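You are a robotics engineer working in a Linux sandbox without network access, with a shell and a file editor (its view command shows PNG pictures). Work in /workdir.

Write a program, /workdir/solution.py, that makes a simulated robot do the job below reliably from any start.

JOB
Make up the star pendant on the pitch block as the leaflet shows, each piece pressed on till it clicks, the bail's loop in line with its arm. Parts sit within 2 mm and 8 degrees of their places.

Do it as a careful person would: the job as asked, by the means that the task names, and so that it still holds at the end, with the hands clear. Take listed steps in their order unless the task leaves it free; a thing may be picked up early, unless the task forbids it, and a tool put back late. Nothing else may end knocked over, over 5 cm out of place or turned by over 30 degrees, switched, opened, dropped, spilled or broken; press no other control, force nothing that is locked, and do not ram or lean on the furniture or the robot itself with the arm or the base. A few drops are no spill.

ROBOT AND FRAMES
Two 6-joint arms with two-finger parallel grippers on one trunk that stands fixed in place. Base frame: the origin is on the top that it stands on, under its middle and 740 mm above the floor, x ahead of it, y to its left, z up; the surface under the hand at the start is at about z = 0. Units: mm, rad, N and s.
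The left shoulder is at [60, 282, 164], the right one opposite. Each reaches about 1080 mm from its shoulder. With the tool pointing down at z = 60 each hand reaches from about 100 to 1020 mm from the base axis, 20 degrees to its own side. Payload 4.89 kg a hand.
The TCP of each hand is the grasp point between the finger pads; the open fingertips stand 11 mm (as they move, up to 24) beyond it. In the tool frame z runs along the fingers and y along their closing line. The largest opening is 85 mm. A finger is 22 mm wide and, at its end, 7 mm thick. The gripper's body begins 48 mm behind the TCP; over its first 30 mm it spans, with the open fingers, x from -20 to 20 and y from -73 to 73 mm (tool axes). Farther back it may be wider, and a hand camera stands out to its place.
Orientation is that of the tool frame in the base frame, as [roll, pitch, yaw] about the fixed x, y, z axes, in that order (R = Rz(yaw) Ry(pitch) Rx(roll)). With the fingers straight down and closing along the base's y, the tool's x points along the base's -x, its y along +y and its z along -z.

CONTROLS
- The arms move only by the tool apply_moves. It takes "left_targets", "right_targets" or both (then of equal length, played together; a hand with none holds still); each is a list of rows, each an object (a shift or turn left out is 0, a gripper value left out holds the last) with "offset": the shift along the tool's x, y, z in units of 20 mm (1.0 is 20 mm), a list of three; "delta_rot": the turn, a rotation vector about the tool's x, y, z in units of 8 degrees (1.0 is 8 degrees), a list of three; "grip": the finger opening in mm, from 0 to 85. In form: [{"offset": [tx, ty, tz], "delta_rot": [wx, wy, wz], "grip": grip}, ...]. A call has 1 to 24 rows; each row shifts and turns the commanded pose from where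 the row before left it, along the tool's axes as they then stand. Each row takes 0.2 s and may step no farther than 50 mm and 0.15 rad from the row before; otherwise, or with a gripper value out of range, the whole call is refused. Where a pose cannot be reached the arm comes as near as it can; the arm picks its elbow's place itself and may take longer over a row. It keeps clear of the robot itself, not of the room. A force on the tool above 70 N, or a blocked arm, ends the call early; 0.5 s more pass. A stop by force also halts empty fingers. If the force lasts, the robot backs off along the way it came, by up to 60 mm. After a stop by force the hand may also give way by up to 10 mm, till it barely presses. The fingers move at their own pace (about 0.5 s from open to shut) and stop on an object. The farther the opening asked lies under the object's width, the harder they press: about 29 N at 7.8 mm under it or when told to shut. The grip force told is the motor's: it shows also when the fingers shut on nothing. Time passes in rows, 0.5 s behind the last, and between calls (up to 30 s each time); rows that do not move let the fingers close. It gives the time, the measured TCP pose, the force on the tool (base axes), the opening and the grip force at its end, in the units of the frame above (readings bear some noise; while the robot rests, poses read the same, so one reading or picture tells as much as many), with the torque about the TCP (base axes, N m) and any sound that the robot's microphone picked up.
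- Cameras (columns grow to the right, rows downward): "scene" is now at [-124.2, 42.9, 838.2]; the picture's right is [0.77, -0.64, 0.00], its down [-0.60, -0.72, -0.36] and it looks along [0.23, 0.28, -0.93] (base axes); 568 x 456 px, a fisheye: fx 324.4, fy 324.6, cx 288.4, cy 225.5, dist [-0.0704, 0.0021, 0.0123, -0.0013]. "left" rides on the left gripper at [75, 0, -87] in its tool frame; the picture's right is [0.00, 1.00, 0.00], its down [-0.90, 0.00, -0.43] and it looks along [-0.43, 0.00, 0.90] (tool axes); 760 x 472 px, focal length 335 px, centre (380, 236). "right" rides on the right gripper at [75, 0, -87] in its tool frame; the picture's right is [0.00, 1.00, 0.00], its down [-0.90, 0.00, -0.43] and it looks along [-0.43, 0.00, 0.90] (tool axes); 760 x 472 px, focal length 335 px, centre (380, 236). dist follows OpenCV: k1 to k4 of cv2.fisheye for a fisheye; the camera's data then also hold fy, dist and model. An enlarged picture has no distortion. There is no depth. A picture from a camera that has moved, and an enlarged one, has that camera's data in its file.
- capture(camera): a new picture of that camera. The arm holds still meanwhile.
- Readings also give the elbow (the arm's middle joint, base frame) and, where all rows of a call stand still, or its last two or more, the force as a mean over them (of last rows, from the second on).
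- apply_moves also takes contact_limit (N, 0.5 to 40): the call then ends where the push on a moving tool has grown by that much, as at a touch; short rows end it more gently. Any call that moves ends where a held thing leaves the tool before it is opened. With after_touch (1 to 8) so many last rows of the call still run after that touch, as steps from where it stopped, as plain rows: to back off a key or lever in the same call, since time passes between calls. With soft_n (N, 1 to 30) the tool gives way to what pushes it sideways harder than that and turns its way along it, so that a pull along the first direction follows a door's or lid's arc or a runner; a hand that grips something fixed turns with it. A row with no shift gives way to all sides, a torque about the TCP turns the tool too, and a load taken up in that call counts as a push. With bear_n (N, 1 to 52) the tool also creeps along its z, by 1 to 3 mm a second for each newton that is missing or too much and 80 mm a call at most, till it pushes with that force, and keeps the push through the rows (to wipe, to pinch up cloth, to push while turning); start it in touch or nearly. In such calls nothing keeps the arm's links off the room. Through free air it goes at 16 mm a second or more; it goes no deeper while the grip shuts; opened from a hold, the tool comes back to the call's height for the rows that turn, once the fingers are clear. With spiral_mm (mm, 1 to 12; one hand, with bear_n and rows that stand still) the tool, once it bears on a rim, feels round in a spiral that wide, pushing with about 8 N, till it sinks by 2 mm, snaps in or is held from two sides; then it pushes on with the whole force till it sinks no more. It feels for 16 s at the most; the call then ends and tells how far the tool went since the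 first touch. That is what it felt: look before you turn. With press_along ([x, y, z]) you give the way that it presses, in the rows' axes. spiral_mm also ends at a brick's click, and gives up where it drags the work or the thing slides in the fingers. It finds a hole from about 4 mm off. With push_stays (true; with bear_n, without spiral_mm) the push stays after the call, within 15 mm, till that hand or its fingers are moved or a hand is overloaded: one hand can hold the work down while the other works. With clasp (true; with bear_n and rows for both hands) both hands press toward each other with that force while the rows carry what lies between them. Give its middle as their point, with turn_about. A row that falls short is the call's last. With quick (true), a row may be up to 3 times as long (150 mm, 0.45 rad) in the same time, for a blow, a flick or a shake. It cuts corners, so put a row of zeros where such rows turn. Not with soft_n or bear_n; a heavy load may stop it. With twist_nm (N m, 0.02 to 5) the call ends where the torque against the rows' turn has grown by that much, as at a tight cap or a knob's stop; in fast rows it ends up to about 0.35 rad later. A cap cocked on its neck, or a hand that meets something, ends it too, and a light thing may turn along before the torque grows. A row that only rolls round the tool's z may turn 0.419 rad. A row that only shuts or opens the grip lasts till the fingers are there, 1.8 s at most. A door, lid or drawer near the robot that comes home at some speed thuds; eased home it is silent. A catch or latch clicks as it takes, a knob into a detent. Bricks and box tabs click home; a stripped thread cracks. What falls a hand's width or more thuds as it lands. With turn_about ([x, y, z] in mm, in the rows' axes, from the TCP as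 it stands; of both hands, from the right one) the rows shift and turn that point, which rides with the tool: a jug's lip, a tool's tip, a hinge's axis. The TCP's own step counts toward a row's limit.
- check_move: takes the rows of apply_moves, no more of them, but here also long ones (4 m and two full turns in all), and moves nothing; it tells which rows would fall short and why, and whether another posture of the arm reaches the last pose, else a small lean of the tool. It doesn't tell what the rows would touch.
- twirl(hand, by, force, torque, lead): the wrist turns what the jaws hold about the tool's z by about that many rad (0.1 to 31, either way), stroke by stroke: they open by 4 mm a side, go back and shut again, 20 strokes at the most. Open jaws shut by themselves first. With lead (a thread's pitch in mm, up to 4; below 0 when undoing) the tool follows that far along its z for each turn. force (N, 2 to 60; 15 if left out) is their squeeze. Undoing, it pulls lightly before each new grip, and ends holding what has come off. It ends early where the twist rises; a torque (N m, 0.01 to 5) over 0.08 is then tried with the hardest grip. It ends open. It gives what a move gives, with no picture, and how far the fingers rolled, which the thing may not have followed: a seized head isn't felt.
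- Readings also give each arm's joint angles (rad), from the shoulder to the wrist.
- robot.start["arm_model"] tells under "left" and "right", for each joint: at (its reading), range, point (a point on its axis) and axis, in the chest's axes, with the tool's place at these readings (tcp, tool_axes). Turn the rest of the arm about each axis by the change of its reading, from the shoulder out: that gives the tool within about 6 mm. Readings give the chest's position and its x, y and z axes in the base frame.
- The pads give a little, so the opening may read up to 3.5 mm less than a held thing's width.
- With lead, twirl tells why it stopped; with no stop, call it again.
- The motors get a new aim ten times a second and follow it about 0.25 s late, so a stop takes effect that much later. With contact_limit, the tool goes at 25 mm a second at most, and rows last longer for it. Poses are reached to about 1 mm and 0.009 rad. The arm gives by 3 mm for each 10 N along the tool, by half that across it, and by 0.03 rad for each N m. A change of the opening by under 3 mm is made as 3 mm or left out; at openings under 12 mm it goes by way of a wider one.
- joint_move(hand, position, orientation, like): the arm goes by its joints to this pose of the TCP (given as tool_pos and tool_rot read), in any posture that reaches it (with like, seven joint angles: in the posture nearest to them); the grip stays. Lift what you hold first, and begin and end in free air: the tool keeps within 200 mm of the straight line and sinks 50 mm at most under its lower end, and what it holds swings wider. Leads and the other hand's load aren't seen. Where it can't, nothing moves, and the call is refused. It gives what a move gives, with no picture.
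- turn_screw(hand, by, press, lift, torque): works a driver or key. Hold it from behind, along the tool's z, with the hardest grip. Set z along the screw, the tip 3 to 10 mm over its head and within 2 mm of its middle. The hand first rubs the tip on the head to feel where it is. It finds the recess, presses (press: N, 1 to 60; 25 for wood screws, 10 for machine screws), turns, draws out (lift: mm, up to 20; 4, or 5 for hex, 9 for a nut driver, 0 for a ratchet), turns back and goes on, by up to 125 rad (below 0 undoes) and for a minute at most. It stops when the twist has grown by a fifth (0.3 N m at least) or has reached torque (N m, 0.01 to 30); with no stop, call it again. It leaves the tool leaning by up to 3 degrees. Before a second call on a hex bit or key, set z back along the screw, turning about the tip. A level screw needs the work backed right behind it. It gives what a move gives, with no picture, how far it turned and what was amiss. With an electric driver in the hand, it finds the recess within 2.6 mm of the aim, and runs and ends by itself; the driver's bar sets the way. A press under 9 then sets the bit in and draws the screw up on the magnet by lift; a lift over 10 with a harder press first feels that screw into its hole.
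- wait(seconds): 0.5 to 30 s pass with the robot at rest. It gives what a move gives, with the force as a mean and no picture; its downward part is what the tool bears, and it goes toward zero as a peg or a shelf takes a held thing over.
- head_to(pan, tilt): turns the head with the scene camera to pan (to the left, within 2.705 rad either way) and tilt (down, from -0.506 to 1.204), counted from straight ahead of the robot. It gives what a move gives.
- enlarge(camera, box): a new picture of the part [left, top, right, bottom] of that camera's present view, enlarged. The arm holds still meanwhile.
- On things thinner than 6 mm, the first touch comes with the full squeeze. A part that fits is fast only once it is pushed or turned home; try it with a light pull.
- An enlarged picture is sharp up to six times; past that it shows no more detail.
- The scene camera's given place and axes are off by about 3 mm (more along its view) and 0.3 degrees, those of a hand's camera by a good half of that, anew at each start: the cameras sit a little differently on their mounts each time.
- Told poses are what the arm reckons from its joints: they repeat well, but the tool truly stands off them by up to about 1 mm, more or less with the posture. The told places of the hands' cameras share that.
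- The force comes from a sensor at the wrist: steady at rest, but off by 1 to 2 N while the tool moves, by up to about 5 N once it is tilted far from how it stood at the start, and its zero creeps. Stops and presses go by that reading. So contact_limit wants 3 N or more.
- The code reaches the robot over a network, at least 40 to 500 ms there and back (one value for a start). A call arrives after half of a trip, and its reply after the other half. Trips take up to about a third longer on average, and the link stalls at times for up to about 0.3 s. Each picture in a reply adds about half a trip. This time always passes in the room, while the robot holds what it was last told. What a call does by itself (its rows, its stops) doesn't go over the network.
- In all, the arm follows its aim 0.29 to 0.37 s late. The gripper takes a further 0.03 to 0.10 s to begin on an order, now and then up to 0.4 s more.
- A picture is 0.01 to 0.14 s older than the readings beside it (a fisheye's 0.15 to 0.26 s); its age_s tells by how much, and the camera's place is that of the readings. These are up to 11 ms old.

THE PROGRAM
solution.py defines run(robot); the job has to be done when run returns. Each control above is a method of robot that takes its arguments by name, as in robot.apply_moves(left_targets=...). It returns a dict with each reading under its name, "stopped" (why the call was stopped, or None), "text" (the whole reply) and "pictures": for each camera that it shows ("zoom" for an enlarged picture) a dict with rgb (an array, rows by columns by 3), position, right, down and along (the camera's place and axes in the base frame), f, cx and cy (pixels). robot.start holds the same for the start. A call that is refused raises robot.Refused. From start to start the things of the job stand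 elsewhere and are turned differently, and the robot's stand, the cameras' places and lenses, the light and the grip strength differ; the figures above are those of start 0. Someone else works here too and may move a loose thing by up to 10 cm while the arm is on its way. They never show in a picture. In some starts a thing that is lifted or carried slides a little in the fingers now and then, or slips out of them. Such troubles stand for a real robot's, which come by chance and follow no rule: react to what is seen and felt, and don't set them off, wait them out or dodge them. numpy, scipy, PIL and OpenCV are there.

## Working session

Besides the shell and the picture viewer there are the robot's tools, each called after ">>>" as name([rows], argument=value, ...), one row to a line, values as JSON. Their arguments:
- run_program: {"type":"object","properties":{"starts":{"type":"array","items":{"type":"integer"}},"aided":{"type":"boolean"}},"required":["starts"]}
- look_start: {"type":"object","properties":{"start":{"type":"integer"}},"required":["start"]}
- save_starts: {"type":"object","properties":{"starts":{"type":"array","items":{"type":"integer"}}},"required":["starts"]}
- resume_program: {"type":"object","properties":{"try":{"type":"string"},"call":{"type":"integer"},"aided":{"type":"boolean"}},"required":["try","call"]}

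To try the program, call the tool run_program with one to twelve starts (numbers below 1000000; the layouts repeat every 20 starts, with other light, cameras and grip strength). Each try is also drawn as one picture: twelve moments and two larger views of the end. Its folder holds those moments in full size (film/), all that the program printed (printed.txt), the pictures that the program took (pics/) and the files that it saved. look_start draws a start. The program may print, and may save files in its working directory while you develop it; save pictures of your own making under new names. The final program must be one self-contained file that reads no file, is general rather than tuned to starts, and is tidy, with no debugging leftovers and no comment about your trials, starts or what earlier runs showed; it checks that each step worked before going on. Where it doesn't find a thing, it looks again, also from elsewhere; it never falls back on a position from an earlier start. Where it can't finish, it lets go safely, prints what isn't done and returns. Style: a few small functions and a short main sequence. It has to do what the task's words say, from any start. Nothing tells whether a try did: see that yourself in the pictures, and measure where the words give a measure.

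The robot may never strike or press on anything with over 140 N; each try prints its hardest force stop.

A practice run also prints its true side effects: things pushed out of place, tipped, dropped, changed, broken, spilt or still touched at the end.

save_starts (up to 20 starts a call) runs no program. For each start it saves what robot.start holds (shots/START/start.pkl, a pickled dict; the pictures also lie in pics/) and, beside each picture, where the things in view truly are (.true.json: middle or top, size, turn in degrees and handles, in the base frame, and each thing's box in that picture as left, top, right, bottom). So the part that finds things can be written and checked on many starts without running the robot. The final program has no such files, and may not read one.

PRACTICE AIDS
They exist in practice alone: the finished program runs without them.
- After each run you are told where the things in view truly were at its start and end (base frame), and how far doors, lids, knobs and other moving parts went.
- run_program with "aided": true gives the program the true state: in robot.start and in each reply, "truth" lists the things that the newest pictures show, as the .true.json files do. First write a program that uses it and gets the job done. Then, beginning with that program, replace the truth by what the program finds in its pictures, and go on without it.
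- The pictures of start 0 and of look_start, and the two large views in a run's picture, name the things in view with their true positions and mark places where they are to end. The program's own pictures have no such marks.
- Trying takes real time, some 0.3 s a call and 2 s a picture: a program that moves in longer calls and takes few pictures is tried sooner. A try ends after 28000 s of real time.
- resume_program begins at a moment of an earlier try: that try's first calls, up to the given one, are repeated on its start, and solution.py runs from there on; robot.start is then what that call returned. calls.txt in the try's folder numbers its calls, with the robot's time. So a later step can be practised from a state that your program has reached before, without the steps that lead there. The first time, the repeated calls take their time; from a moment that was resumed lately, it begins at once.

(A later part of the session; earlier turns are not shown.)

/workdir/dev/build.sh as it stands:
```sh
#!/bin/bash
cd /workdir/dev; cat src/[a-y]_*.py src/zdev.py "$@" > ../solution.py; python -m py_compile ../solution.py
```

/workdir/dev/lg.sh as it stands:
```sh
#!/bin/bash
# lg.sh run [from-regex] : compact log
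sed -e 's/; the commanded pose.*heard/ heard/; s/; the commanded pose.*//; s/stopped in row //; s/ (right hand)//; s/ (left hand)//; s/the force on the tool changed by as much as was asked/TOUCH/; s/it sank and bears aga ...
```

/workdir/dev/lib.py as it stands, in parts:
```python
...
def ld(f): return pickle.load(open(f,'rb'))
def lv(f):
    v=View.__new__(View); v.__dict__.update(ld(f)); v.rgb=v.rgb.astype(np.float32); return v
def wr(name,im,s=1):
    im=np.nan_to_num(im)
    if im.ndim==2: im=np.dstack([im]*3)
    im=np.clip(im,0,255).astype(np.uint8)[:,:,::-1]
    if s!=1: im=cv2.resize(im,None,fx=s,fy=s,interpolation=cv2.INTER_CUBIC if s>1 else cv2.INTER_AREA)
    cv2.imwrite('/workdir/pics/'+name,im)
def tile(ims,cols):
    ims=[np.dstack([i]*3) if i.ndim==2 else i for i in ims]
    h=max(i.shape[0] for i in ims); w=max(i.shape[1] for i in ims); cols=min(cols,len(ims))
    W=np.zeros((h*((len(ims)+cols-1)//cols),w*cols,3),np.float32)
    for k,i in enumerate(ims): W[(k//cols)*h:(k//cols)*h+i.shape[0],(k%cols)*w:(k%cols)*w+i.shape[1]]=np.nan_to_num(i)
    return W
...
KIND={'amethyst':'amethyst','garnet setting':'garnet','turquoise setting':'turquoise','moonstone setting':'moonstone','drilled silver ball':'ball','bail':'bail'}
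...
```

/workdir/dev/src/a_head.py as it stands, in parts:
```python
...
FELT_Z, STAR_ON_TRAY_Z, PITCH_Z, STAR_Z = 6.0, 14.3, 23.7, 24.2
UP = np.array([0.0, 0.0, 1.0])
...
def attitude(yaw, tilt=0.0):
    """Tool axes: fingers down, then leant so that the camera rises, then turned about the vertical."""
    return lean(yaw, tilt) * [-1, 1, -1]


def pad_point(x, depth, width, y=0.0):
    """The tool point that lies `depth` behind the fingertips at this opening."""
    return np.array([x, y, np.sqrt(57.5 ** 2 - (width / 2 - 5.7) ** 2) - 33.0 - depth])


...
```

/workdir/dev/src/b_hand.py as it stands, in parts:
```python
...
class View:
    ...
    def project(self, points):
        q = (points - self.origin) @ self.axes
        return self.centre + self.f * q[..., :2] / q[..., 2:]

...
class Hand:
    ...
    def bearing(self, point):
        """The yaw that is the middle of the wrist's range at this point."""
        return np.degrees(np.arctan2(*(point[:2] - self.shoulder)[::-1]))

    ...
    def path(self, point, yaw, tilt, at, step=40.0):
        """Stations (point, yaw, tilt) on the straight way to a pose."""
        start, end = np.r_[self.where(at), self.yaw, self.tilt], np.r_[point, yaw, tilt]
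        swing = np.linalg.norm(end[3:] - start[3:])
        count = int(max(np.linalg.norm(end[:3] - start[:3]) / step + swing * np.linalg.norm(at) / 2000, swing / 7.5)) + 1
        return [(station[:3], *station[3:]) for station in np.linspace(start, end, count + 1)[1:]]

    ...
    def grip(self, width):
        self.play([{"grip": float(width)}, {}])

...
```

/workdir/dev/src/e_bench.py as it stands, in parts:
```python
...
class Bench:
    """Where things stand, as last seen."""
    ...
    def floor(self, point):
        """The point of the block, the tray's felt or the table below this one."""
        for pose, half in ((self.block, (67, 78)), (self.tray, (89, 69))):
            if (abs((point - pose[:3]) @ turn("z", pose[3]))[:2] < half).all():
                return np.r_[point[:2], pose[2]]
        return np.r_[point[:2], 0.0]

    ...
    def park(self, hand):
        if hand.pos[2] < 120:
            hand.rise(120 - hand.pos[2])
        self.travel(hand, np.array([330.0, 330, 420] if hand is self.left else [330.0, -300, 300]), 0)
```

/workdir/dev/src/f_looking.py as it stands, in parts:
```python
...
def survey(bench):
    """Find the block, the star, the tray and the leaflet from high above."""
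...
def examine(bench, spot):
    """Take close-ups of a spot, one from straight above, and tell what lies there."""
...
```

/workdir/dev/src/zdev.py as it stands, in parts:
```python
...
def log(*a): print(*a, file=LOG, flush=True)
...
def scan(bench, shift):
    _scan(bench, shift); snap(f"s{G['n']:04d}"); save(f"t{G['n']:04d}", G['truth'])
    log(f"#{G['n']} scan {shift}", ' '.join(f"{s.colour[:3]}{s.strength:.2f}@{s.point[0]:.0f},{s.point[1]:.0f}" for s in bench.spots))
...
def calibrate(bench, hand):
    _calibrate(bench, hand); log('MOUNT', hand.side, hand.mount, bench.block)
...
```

```bash
cd /workdir/dev; cat > lg2.sh <<'E'
#!/bin/bash
/workdir/dev/lg.sh $1 | grep -v -e fit_outline -e ' grip ' -e 'TRUTH None' -e "fit_piece" | sed -e 's/ sil0.0[3-6]@[-0-9,]*//g; s/drilled silver //; s/ setting//' | cut -c1-200
E
chmod +x lg2.sh; ./lg.sh 015_start1 | grep -e MOUNT -e search_outline; ./lg2.sh 015_start1 | sed -n '/=== .* amethyst/,$p' | grep -v -e "'cl': 3.5} pos .* w [0-9.]* *$" -e hover | head -150
```

```text
 search_outline -> ([303.46 115.6 23.7 -84. ], 0.86)
 search_outline -> ([298.94 308.22 14.3 -90. ], 0.92)
 search_outline -> ([301.09 -75.16 6. -90. ], 0.80)
 search_outline -> ([449.75 144.45 0. 12. ], 0.90)
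MOUNT right [-0.17 0.12 2.14 0.09 -0.23 0.05] [304.9 114.8 23.7 -83.4]
 search_outline -> ([302.33 117.42 23.7 -83.4 ], 0.79)
MOUNT left [-1.69 0.24 4.75 0.11 0.01 -0.22] [305.21 115.05 23.7 -83.21]
 search_outline -> ([302.71 -75.83 6. -90.22], 0.93)
=== #64 t135 amethyst (0, 0)
#67 scan (0, 0) gar0.52@314,-55 gar0.49@215,2 tur0.72@241,-135 tur0.72@273,-94 ame0.72@362,-21 sil0.16@356,-180 sil0.07@372,-167 sil0.35@274,-138 sil0.37@363,-86 sil0.36@283,-81 sil0.42@278,-47 sil0.1
#73 identify amethyst [362.35 -21.27 6. ] -> (amethyst, [361.45 -21.37 6.45], 0, 0) TRUTH ('amethyst', [362.0, -21.0, 15.0], -33.0, 0)
#73 t149 pick (amethyst, [361.45 -21.37 6.45], 0, 0) ([361.45 -21.37 6.45], 180.37, 0, [ 6. 0. 32.02], 20.60)
#80 t171 press_on right amethyst (0, 0) [ 6. 0. 32.02]
 #85 r {'cl': 3.5} pos [310.8, 114.9, 61.5] F [0.6, 0.5, 0.3] w 20.4 8: TOUCH
 #86 r {'bear_n': 22, 'spiral_mm': 4} pos [312.7, 114.7, 55.5] F [0.5, 0.5, 0.7] w 20.4 4: SANK heard: snap 
=== #88 t192 garnet (0, 25)
#91 scan (0, 0) gar0.53@314,-55 gar0.48@215,2 tur0.72@241,-135 tur0.71@273,-94 sil0.16@356,-181 sil0.07@373,-166 sil0.35@273,-138 sil0.38@363,-86 sil0.34@283,-81 sil0.40@279,-46 sil0.20@210,-28 sil0.2
#97 identify garnet [313.91 -54.9 6. ] -> (garnet, [313.96 -54.4 5.7 ], 0, 0) TRUTH ('garnet', [314.0, -54.0, 12.0], 81.0, 0)
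#97 t206 pick (garnet, [313.96 -54.4 5.7 ], 0, 0) ([313.96 -54.4 5.7 ], 14.94, 0, [ 2. 0. 26.5], 12.00)
#103 t222 press_on right garnet (0, 25) [ 2. 0. 26.5]
 #107 r {'cl': 3.5} pos [331.8, 116.9, 54.4] F [0.4, -0.2, 0.7] w 12.0 10: TOUCH
 #108 r {'bear_n': 22, 'spiral_mm': 4} pos [330.7, 118.2, 48.3] F [-0.1, -0.2, 2.1] w 11.5 4: SANK heard: snap 
=== #110 t241 garnet (0, -25)
#113 scan (0, 0) gar0.49@216,2 tur0.72@241,-135 tur0.72@273,-94 sil0.15@357,-180 sil0.07@373,-167 sil0.35@273,-138 sil0.37@363,-86 sil0.35@283,-81 sil0.39@279,-46 sil0.18@210,-28 sil0.24@311,53 sil0.2
#119 identify garnet [215.54 1.98 0. ] -> (garnet, [215.89 1.63 -0.15], 0, 0) TRUTH ('garnet', [216.0, 2.0, 6.0], -84.0, 0)
#119 t256 pick (garnet, [215.89 1.63 -0.15], 0, 0) ([215.89 1.63 -0.15], 179.86, 0, [ 4. 0. 26.5], 12.00)
#126 t276 press_on right garnet (0, -25) [ 4. 0. 26.5]
 #130 r {'cl': 3.5} pos [276.1, 110.6, 53.9] F [0.4, 0.3, 0.0] w 12.0 12: TOUCH
 #131 r {'bear_n': 22, 'spiral_mm': 4} pos [275.5, 111.3, 48.7] F [0.1, 0.5, 1.2] w 11.5 4: SANK heard: snap 
=== #133 t294 turquoise (25, 0)
#137 scan (0, 0) tur0.71@241,-135 tur0.71@273,-94 sil0.17@357,-180 sil0.34@273,-138 sil0.38@363,-86 sil0.35@284,-81 sil0.40@279,-46 sil0.18@210,-29 sil0.21@312,52 sil0.16@235,100 sil0.19@246,104 sil0.
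#143 identify turquoise [273.4 -93.98 6. ] -> (turquoise, [273.75 -93.38 6.35], 0, 0) TRUTH ('turquoise', [274.0, -93.0, 12.0], 85.0, 0)
#143 t315 pick (turquoise, [273.75 -93.38 6.35], 0, 0) ([273.75 -93.38 6.35], 202.46, 0, [ 7. 0. 26.5], 12.00)
#149 t330 press_on right turquoise (25, 0) [ 7. 0. 26.5]
 #154 r {'cl': 3.5} pos [309.2, 82.1, 51.2] F [0.5, 0.8, 1.2] w 12.0 14: TOUCH
 #155 r {'bear_n': 22, 'spiral_mm': 4} pos [308.5, 82.7, 49.7] F [1.3, -0.2, 0.1] w 11.5 4: SANK heard: snap 
=== #157 t357 turquoise (-25, 0)
#160 scan (0, 0) tur0.71@241,-135 sil0.14@356,-180 sil0.07@372,-167 sil0.35@273,-138 sil0.38@363,-86 sil0.35@283,-81 sil0.42@278,-46 sil0.21@209,-28 sil0.23@311,53 sil0.22@311,67 sil0.19@234,101 sil0.
#167 identify turquoise [ 240.61 -135.19 6. ] -> (turquoise, [ 241.81 -134.34 6.05], 0, 0) TRUTH ('turquoise', [242.0, -134.0, 12.0], 116.0, 0)
#167 t381 pick (turquoise, [ 241.81 -134.34 6.05], 0, 0) ([ 241.81 -134.34 6.05], -7.61, 0, [ 8. 0. 26.5], 12.00)
#173 t397 press_on right turquoise (-25, 0) [ 8. 0. 26.5]
 #177 r {'cl': 3.5} pos [300.9, 147.7, 50.9] F [0.7, 0.7, 1.3] w 12.0 15: TOUCH
 #178 r {'bear_n': 22, 'spiral_mm': 4} pos [302.4, 147.1, 48.5] F [-0.5, 1.2, 1.4] w 11.5 4: SANK heard: snap 
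=== #180 t417 moonstone (0, -41)
#184 scan (0, 0) sil0.13@356,-181 sil0.07@373,-167 sil0.36@273,-138 sil0.38@363,-86 sil0.35@284,-81 sil0.41@279,-46 sil0.19@209,-29 sil0.07@372,15 sil0.33@311,53 sil0.22@311,67 sil0.19@309,80 sil0.24@
#190 identify silver [278.7 -46.21 6. ] -> (bail, [282.68 -50.25 10.84], 129.00, 101) TRUTH ('bail', [277.0, -42.0, 9.0], 128.0, 101)
#196 identify silver [362.56 -85.91 6. ] -> (ball, [362.76 -85.66 5.15], 0, 0) TRUTH ('ball', [363.0, -85.0, 10.0], 158.0, 0)
#202 identify silver [ 273.24 -137.52 6. ] -> (ball, [ 273.89 -137.62 5.1 ], 0, 0) TRUTH ('ball', [274.0, -137.0, 10.0], -69.0, 0)
#208 identify silver [283.66 -80.95 6. ] -> None TRUTH ('ball', [283.0, -80.0, 11.0], 111.0, 85)
#214 identify silver [209.31 -28.62 0. ] -> (moonstone, [218.36 -26.3 4.07], 195.00, 90) TRUTH ('moonstone', [212.0, -28.0, 5.0], -164.0, 90)
#214 t482 pick (moonstone, [218.36 -26.3 4.07], 195.00, 90) ([214.49 -27.33 4.07], 15.00, 0, [-9.7 0. 21.17], 9.85)
#220 t499 stand_up (moonstone, [218.36 -26.3 4.07], 195.00, 90) ([214.49 -27.33 4.07], 15.00, 0, [-9.7 0. 21.17], 9.85)
#220 t499 set_down right [-9.7 0. 21.17] 5.34
 #224 r {'cl': 3.5} pos [304.5, -316.4, 21.8] F [-0.9, 1.7, 0.5] w 10.1 14: TOUCH
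#230 scan (0, 0) sil0.16@356,-180 sil0.35@273,-138 sil0.36@363,-86 sil0.36@284,-81 sil0.40@279,-47 sil0.23@311,52 sil0.21@311,67 sil0.18@310,79 sil0.21@235,100 sil0.19@245,104 sil0.07@263,106 sil0.13@
#236 identify silver [ 356.48 -180.45 0. ] -> (ball, [ 357.18 -179.55 -0.7 ], 0, 0) TRUTH ('ball', [357.0, -179.0, 4.0], -176.0, 0)
#269 scan (0, -220) tur0.52@404,-503 tur0.60@381,-502 tur0.50@426,-501 tur0.63@344,-500 tur0.57@367,-499 tur0.52@298,-497 tur0.47@311,-496 tur0.54@416,-494 tur0.61@358,-492 tur0.63@383,-491 tur0.63@28
#275 identify silver [ 291.95 -312.35 0. ] -> (moonstone, [ 292.75 -311.25 0.15], 0, 0) TRUTH ('moonstone', [293.0, -311.0, 6.0], -23.0, 0)
#275 t620 pick (moonstone, [ 292.75 -311.25 0.15], 0, 0) ([ 292.75 -311.25 0.15], -7.61, 0, [ 2. 0. 26.49], 9.85)
#281 t638 press_on right moonstone (0, -41) [ 2. 0. 26.49]
 #286 r {'cl': 3.5} pos [262.1, 109.8, 52.9] F [0.1, 1.0, 0.6] w 9.7 12: TOUCH
 #287 r {'bear_n': 22, 'spiral_mm': 4} pos [261.3, 110.0, 50.0] F [2.1, 0.5, -0.7] w 9.7 4: SANK heard: snap 
=== #289 t661 ball (0, 41)
#293 scan (0, 0) sil0.17@356,-180 sil0.35@273,-138 sil0.37@363,-86 sil0.34@284,-81 sil0.41@279,-47 sil0.22@311,52 sil0.21@311,67 sil0.35@247,104 sil0.35@256,105 sil0.15@342,115 sil0.25@370,116
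#299 identify silver [362.53 -85.76 6. ] -> (ball, [363.03 -85.36 5.1 ], 0, 0) TRUTH ('ball', [363.0, -85.0, 10.0], 158.0, 0)
#299 t682 pick (ball, [363.03 -85.36 5.1 ], 0, 0) ([363.03 -85.36 5.1 ], 187.02, 0, [ 7. 0. 26.09], 9.85)
#306 t704 press_on right ball (0, 41) [ 7. 0. 26.09]
 #311 r {'cl': 3.5} pos [353.0, 119.8, 51.1] F [0.8, 1.5, 0.7] w 9.7 14: TOUCH
 #312 r {'bear_n': 22, 'spiral_mm': 4} pos [352.4, 120.1, 48.8] F [0.5, 0.6, 1.0] w 9.2 4: SANK
#314 t728 press_top right ball (0, 41)
 #320 r {'bear_n': 36} pos [352.6, 115.9, 54.7] F [-2.6, -6.4, 34.6] w 0.0 heard: snap
=== #321 t742 ball (41, 0)
#324 scan (0, 0) sil0.17@356,-181 sil0.07@372,-167 sil0.35@273,-138 sil0.35@283,-81 sil0.40@279,-47 sil0.30@311,53 sil0.22@311,67 sil0.21@309,80 sil0.23@236,100 sil0.23@246,103 sil0.31@358,114
#330 identify silver [ 273.21 -138. 6. ] -> (ball, [ 274.01 -137.4 5.35], 0, 0) TRUTH ('ball', [274.0, -137.0, 10.0], -69.0, 0)
#330 t756 pick (ball, [ 274.01 -137.4 5.35], 0, 0) ([ 274.01 -137.4 5.35], 37.41, 0, [ 2. 0. 26.09], 9.85)
#336 t774 press_on right ball (41, 0) [ 2. 0. 26.09]
 #340 r {'cl': 3.5} pos [310.7, 70.5, 53.3] F [0.7, 0.5, 1.4] w 9.7 13: TOUCH
 #341 r {'bear_n': 22, 'spiral_mm': 4} pos [310.2, 73.8, 48.3] F [0.3, 0.4, 2.3] w 9.2 4: SANK
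#343 t798 press_top right ball (41, 0)
 #349 r {'bear_n': 36} pos [307.8, 67.5, 55.1] F [-3.0, -7.9, 35.3] w 0.0 heard: snap
=== #350 t811 ball (-41, 0)
#353 scan (0, 0) sil0.15@356,-180 sil0.35@283,-81 sil0.41@279,-47 sil0.36@311,53 sil0.37@310,64 sil0.12@301,102 sil0.36@247,104 sil0.37@256,105 sil0.32@356,115
#359 identify silver [ 356.21 -180.3 0. ] -> (ball, [ 357.16 -179.4 -0.65], 0, 0) TRUTH ('ball', [357.0, -179.0, 4.0], -176.0, 0)
#359 t828 pick (ball, [ 357.16 -179.4 -0.65], 0, 0) ([ 357.16 -179.4 -0.65], -90.10, 0, [ 6. 0. 26.09], 9.85)
#366 t849 press_on right ball (-41, 0) [ 6. 0. 26.09]
 #371 r {'cl': 3.5} pos [300.1, 160.3, 53.4] F [0.1, 0.9, 0.9] w 10.1 13: TOUCH
 #372 r {'bear_n': 22, 'spiral_mm': 4} pos [300.7, 162.4, 48.3] F [0.0, 0.4, 2.7] w 9.7 4: SANK
#374 t868 press_top right ball (-41, 0)
 #379 r {'cl': 3.5} pos [304.6, 160.7, 57.6] F [0.5, 0.3, 2.3] w 0.0 13: TOUCH
 #380 r {'bear_n': 36} pos [305.0, 161.6, 54.9] F [-2.9, -3.5, 35.2] w 0.0 heard: snap
=== #381 t882 ball (0, -56)
#385 scan (0, 0) sil0.35@283,-81 sil0.40@279,-47 sil0.46@311,54 sil0.40@310,63 sil0.19@236,101 sil0.32@247,104 sil0.33@256,105 sil0.13@297,107 sil0.35@356,115
#392 identify silver [355.91 115.01 23.7 ] -> None TRUTH ('ball', [347.0, 119.0, 28.0], -17.0, 0)
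#399 identify silver [255.94 104.59 23.7 ] -> (ball, [263.59 110.49 24.3 ], 0, 0) TRUTH ('moonstone', [265.0, 110.0, 30.0], 167.0, 0)
#399 t924 nudge (ball, [263.59 110.49 24.3 ], 0, 0)
 #403 r {'cl': 4} pos [266.5, 105.6, 63.2] F [1.1, 1.0, 1.0] w 0.0 
 #404 r {'cl': 3.5} pos [266.4, 105.7, 59.7] F [0.8, 1.2, 1.9] w 0.0 14: TOUCH
 #405 r {'cl': 10} pos [252.6, 121.8, 60.1] F [1.1, 0.5, 0.2] w 0.0 
#409 scan (0, 0) sil0.07@372,-167 sil0.35@284,-81 sil0.41@279,-46 sil0.41@311,53 sil0.28@246,103 sil0.34@356,114
#435 scan (0, -220) tur0.45@381,-502 tur0.38@401,-498 tur0.36@425,-498 tur0.33@320,-498 tur0.49@344,-497 tur0.40@302,-496 tur0.52@358,-495 tur0.55@286,-491 tur0.49@250,-487 tur0.32@316,-485 tur0.53@22
#449 scan (0, 220) sil0.42@279,-47 sil0.08@232,10 sil0.07@357,14 sil0.37@311,58 sil0.39@255,107 sil0.49@356,120 sil0.29@300,170 sil0.13@425,209 sil0.07@341,246 sil0.07@226,246 sil0.09@374,248
#455 t1062 nudge (ball, [432.32 214.63 0.55], 0, 0)
 #458 r {'cl': 4} pos [426.1, 213.8, 39.5] F [1.3, 0.8, 1.1] w 0.0 
 #459 r {'cl': 3.5} pos [425.5, 213.9, 34.4] F [0.3, 1.1, 0.6] w 0.0 18: TOUCH
 #460 r {'cl': 10} pos [420.8, 234.9, 34.7] F [1.0, 0.9, 0.5] w 0.0 
 search_outline -> ([302.71 -75.83 6. -90.22], 0.93)
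#465 scan (0, 0) sil0.35@283,-81 sil0.41@279,-46 sil0.42@311,54 sil0.39@310,64 sil0.38@247,103 sil0.40@256,105 sil0.36@356,115
#471 identify silver [256.31 104.56 23.7 ] -> None TRUTH ('moonstone', [265.0, 110.0, 30.0], 167.0, 0)
#474 scan (0, -220) tur0.54@381,-501 tur0.52@344,-498 tur0.53@335,-498 tur0.41@402,-497 tur0.39@311,-497 tur0.41@302,-496 tur0.50@368,-495 tur0.61@357,-493 tur0.40@421,-493 tur0.42@412,-493 tur0.54@38
#483 scan (0, 220) sil0.41@279,-47 sil0.09@234,13 sil0.07@370,13 sil0.46@311,59 sil0.43@255,107 sil0.50@355,120 sil0.33@300,170 sil0.13@427,216 sil0.07@340,246 sil0.08@226,247 sil0.09@375,248
#489 t1144 nudge (ball, [431.36 221.87 -1.3 ], 0, 0)
 #492 r {'cl': 4} pos [425.1, 220.8, 37.7] F [0.9, 1.0, 0.8] w 0.0 
 #493 r {'cl': 3.5} pos [424.8, 221.4, 34.2] F [-0.1, 1.3, 0.5] w 0.0 13: TOUCH
 #494 r {'cl': 10} pos [416.7, 241.8, 34.3] F [1.3, 0.9, 0.7] w 0.0 
#498 scan (0, 0) sil0.36@283,-81 sil0.41@279,-47 sil0.41@311,53 sil0.35@247,103 sil0.35@256,104 sil0.13@297,107 sil0.33@356,114
#512 scan (0, -220) tur0.46@381,-504 tur0.50@342,-500 tur0.34@400,-500 tur0.42@421,-498 tur0.46@299,-497 tur0.48@368,-497 tur0.42@312,-496 tur0.40@410,-494 tur0.52@358,-494 tur0.48@383,-493 tur0.54@28
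#514 scan (0, 220) sil0.41@279,-47 sil0.07@235,13 sil0.07@370,14 sil0.07@357,12 sil0.41@311,58 sil0.42@255,108 sil0.50@355,120 sil0.14@427,213 sil0.07@340,245 sil0.09@375,248
#520 t1219 nudge (ball, [432.27 218.78 0.6 ], 0, 0)
 #523 r {'cl': 4} pos [425.9, 218.1, 40.1] F [1.1, 0.9, 0.3] w 0.0 
 #524 r {'cl': 3.5} pos [425.7, 217.9, 34.8] F [0.7, 0.7, 0.4] w 0.0 17: TOUCH
 #525 r {'cl': 10} pos [417.9, 238.0, 35.1] F [1.6, 0.8, 0.3] w 0.0 
#529 scan (0, 0) sil0.35@284,-81 sil0.41@279,-47 sil0.45@312,53 sil0.21@236,101 sil0.37@247,103 sil0.38@256,105 sil0.12@298,107 sil0.38@356,115
#531 scan (0, -220) tur0.38@405,-505 tur0.50@343,-501 tur0.48@368,-496 tur0.42@420,-495 tur0.35@317,-495 tur0.49@358,-494 tur0.52@286,-492 tur0.49@382,-492 tur0.45@240,-487 tur0.52@251,-484 tur0.36@31
#539 scan (0, 220) sil0.42@279,-47 sil0.08@232,11 sil0.08@369,14 sil0.33@311,58 sil0.41@255,107 sil0.27@299,170 sil0.10@425,207 sil0.07@341,245 sil0.09@375,248
#553 t1294 pick (ball, [367.16 253.9 1.1 ], 0, 0) ([367.16 253.9 1.1 ], 142.44, 0, [ 8. 0. 26.09], 9.85)
 #557 r {'cl': 3.5} pos [360.7, 258.9, 37.2] F [1.8, 1.2, 1.5] w 14.1 9: TOUCH
Trying again: the fingers met something above the ball
#562 scan (0, 0) sil0.35@283,-81 sil0.39@278,-46 sil0.40@311,54 sil0.38@310,64 sil0.20@236,101 sil0.11@301,102 sil0.32@246,103 sil0.34@257,105 sil0.34@355,115
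#564 scan (0, -220) tur0.45@427,-499 tur0.55@381,-498 tur0.42@300,-498 tur0.52@346,-498 tur0.50@332,-497 tur0.46@404,-496 tur0.55@359,-495 tur0.58@286,-492 tur0.58@216,-487 tur0.55@251,-487 tur0.59@20
#566 scan (0, 220) sil0.41@279,-47 sil0.08@234,13 sil0.07@371,12 sil0.42@311,59 sil0.42@254,108 sil0.50@355,120 sil0.16@428,210 sil0.10@375,248
#572 t1340 nudge (ball, [433.37 215.93 -0.45], 0, 0)
 #575 r {'cl': 4} pos [427.1, 215.0, 39.2] F [1.2, 0.9, 0.6] w 0.0 
 #576 r {'cl': 3.5} pos [426.9, 215.1, 34.9] F [1.3, 1.0, 0.8] w 0.0 15: TOUCH
 #577 r {'cl': 10} pos [445.9, 226.0, 35.7] F [-0.4, -0.1, 3.9] w 0.0 
#581 scan (0, 0) sil0.35@283,-81 sil0.41@279,-46 sil0.40@311,53 sil0.10@302,101 sil0.32@248,102 sil0.32@255,103 sil0.10@314,108 sil0.31@357,114
#583 scan (0, -220) tur0.40@404,-507 tur0.48@384,-502 tur0.57@342,-501 tur0.43@423,-498 tur0.46@299,-497 tur0.54@359,-494 tur0.47@384,-491 tur0.55@286,-490 tur0.51@252,-487 tur0.56@211,-485 tur0.49@19
#585 scan (0, 220) sil0.41@279,-47 sil0.09@232,11 sil0.07@370,13 sil0.36@310,58 sil0.42@255,107 sil0.32@297,169 sil0.07@225,247 sil0.08@375,248
Trying again: the right hand did not get where it was sent
#616 scan (0, 0) sil0.34@284,-81 sil0.40@279,-47 sil0.49@312,54 sil0.39@247,104 sil0.39@256,105 sil0.13@297,107 sil0.36@356,115
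#624 scan (0, -220) tur0.41@402,-505 tur0.54@383,-503 tur0.44@427,-501 tur0.45@419,-495 tur0.44@304,-495 tur0.54@331,-495 tur0.56@349,-494 tur0.62@359,-494 tur0.63@286,-492 tur0.51@384,-489 tur0.54@25
#626 scan (0, 220) sil0.42@279,-47 sil0.07@234,13 sil0.07@370,13 sil0.35@311,59 sil0.42@254,107 sil0.49@355,120 sil0.26@300,170 sil0.07@339,246 sil0.07@226,247 sil0.10@375,248
#633 identify silver [355.14 119.66 23.7 ] -> None TRUTH ('ball', [346.0, 119.0, 28.0], -18.0, 0)
Trying again: the right hand did not get where it was sent
#638 scan (0, 0) sil0.35@283,-81 sil0.40@278,-46 sil0.42@312,54 sil0.18@236,101 sil0.27@246,103 sil0.29@361,115
#652 scan (0, -220) tur0.50@340,-501 tur0.43@300,-497 tur0.45@378,-497 tur0.46@368,-496 tur0.38@312,-496 tur0.50@346,-495 tur0.41@417,-495 tur0.38@404,-494 tur0.53@358,-493 tur0.56@286,-492 tur0.47@38
#654 scan (0, 220) sil0.41@279,-48 sil0.08@232,10 sil0.07@370,13 sil0.08@240,14 sil0.44@311,59 sil0.44@255,108 sil0.50@355,120 sil0.09@374,248
#663 scan (-130, -60) sil0.09@299,-197 sil0.36@283,-81 sil0.44@296,-70 sil0.40@279,-47
#701 scan (100, -120)
#703 scan (0, 0) sil0.35@284,-81 sil0.41@279,-47 sil0.38@311,53 sil0.36@310,64 sil0.22@236,101 sil0.27@246,104 sil0.37@355,115
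#709 identify silver [278.57 -46.67 6. ] -> (moonstone, [274.67 -40.17 4.25], 0, 0) TRUTH ('bail', [277.0, -42.0, 9.0], 128.0, 101)
#715 identify silver [283.53 -80.91 6. ] -> None TRUTH ('ball', [283.0, -80.0, 11.0], 111.0, 85)
#727 identify silver [355.41 114.91 23.7 ] -> (moonstone, [355.61 119.24 28.12], 6.00, 90) TRUTH ('ball', [346.0, 119.0, 28.0], -18.0, 0)
#733 identify silver [309.93 63.74 23.7 ] -> None TRUTH ('ball', [310.0, 74.0, 28.0], 164.0, 0)
#740 t1718 nudge (ball, [252.8 97.96 23.2 ], 0, 0)
 #743 r {'cl': 4} pos [248.3, 102.0, 62.5] F [1.0, 0.6, 1.5] w 0.0 
 #745 r {'cl': 10} pos [263.6, 86.8, 54.2] F [0.6, 0.7, 0.8] w 0.0 
#749 scan (0, 0) sil0.07@373,-166 sil0.34@283,-81 sil0.41@279,-46 sil0.41@311,54 sil0.37@247,104 sil0.39@256,105 sil0.12@297,108 sil0.34@356,115
#756 identify silver [256.06 104.58 23.7 ] -> None TRUTH ('moonstone', [265.0, 110.0, 30.0], 167.0, 0)
```

```bash
cd /workdir/dev; cat >> lib.py <<'E'

import os
def ids(pattern):
    for f in sorted(glob.glob(f'/workdir/runs/{pattern}/id*.pk')):
        d=ld(f); d['dir']=os.path.dirname(f); d['name']=d['dir'].split('/')[-1].replace('_start','_')+':'+f[-7:-3]
        t=d['truth']; d['kind']=KIND.get(t['name']) if t else None
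        yield d
def vws(d): return [lv(f"{d['dir']}/v{n:04d}.pk") for n in d['views']]
def crop(v,p,r=14,n=190):
    c=v.project(np.asarray(p,float)); s=v.f*r/np.linalg.norm(v.origin-p)
    im=cv2.getRectSubPix(v.rgb,(int(2*s),int(2*s)),(float(c[0]),float(c[1])))
    return cv2.resize(im,(n,n),interpolation=cv2.INTER_AREA)[::-1,::-1].copy()
def label(im,s): cv2.putText(im,s,(2,11),0,.4,(255,255,0),1); return im
E
python - <<'E'
from lib import *
want=['015_0:0181','015_0:0207','015_0:0268','015_0:0472','015_0:0194','015_0:0248','015_1:0190','015_1:0208','015_1:0214','015_1:0275','015_1:0455','015_1:0709','015_1:0236','015_1:0202']
ims=[]
for d in ids('015*'):
    if d['name'] in want:
        V=vws(d); row=[label(crop(v,d['point']+UP*5),d['name']+' '+str(d['kind'])) for v in V]
        ims+=row+[row[0]*0]*(3-len(row))
wr('a.png',tile(ims,9)*1.2,.9)
E
```

```text
(no output)
```

View /workdir/pics/a.png

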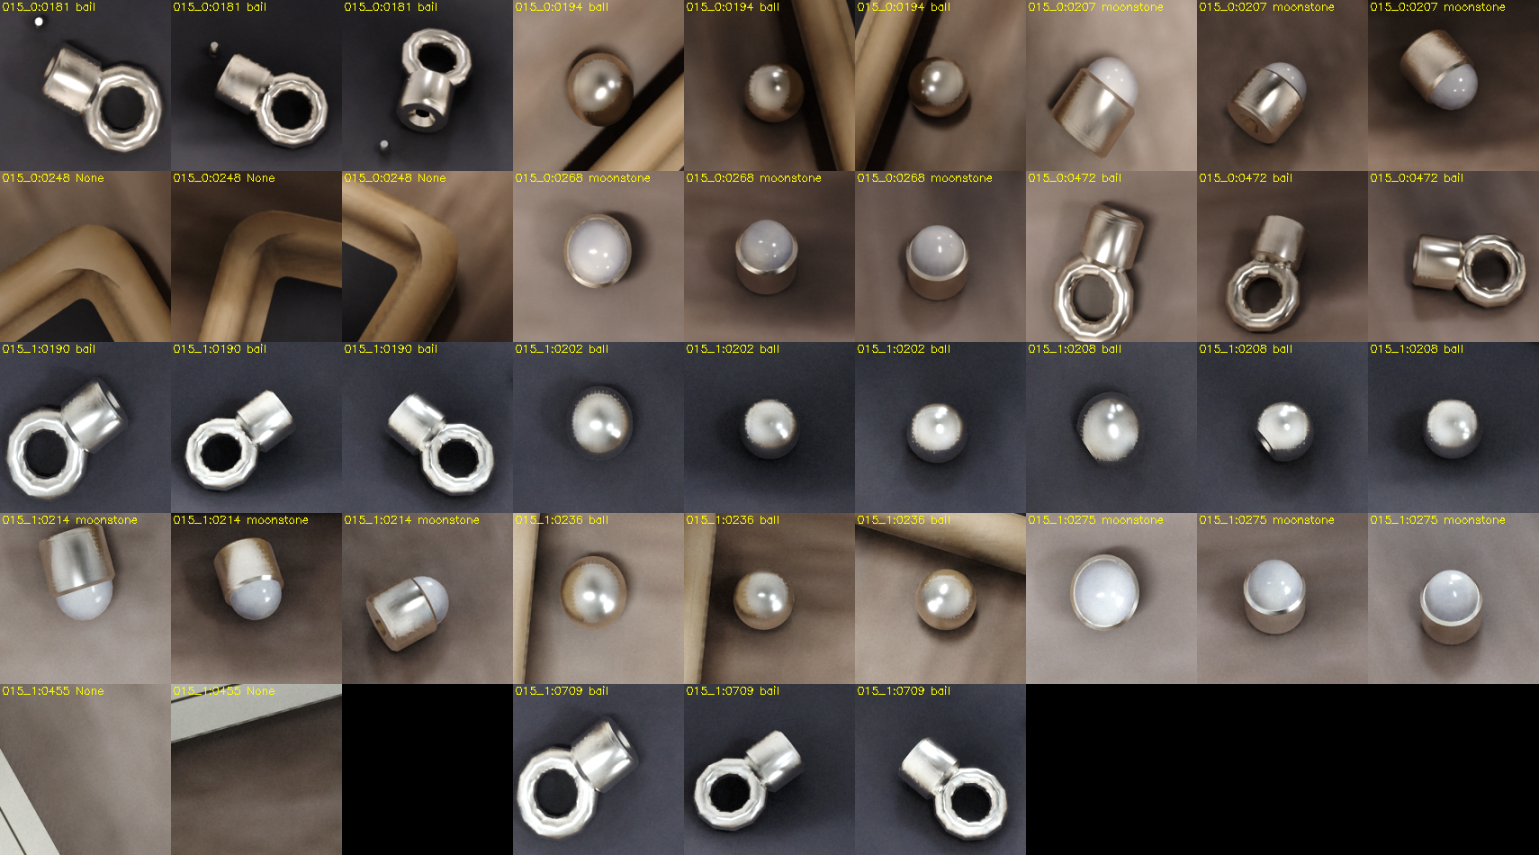

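```bash
cd /workdir/dev; cat > e10.py <<'E'
def reach(robot, h, point, yaw, tilt, at):
    rows, pos, rot = [], h.pos, h.rot
    for p, y, t in ((point + UP * 120, (yaw + h.yaw) / 2, tilt / 2), (point + UP * 60, yaw, tilt), (point, yaw, tilt)):
        r = attitude(y, t); q = p - r @ at
        rows.append({"offset": list(rot.T @ (q - pos) / 20), "delta_rot": list(Rotation.from_matrix(rot.T @ r).as_rotvec(degrees=True) / 8)}); pos, rot = q, r
    return robot.check_move(**{h.side + '_targets': rows})['text']
def main(robot):
    global fit_piece
    b = Bench(robot); survey(b); calibrate(b, b.right); b.star = np.r_[b.block[:2], STAR_Z, b.block[3]]
    fit_piece = lambda *a: (-9, None)
    b.right.grip(30); scan(b, (0, 0))
    spots = sorted(b.spots, key=lambda s: -s.strength)
    n = 0
    for s in spots:
        if b.floor(s.point)[2] > 20: continue
        if s.colour in ('garnet', 'turquoise') and n % 2 == 0 and s.strength > .3: n += 1; continue
        n += 1
        try: examine(b, s)
        except Setback as e: log(e, s)
        b.examined = []
        if n > 13: break
    b.park(b.right)
    if abs(b.block[0] - 304) < 3 and abs(b.block[1] - 115) < 3:
        seen = set()
        for x, y in [(x, y) for x in (260, 300, 340, 380, 420) for y in (-290, -360)] + [(200, -180), (200, -120), (240, -180), (160, -100), (160, 0)]:
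            s = ''
            for yaw, tilt in ((0, -22), (0, -11), (0, 0), (60, 0), (-60, 0), (150, 0), (90, -11), (-25, 68), (-50, 68), (0, 68)):
                be = b.right.bearing(np.array([x, y])) if tilt < 60 else 0
                t = reach(robot, b.right, np.array([x, y, 3.]), yaw + be, tilt, pad_point(0, 0, 12))
                ok = 'every row' in t; s += ' ok' if ok else ' --'
                if not ok and len(seen) < 8: seen.add(t); log(x, y, yaw, tilt, t[:500])
            log('REACH', x, y, s)
E
./build.sh e10.py
```

```text
(no output)
```

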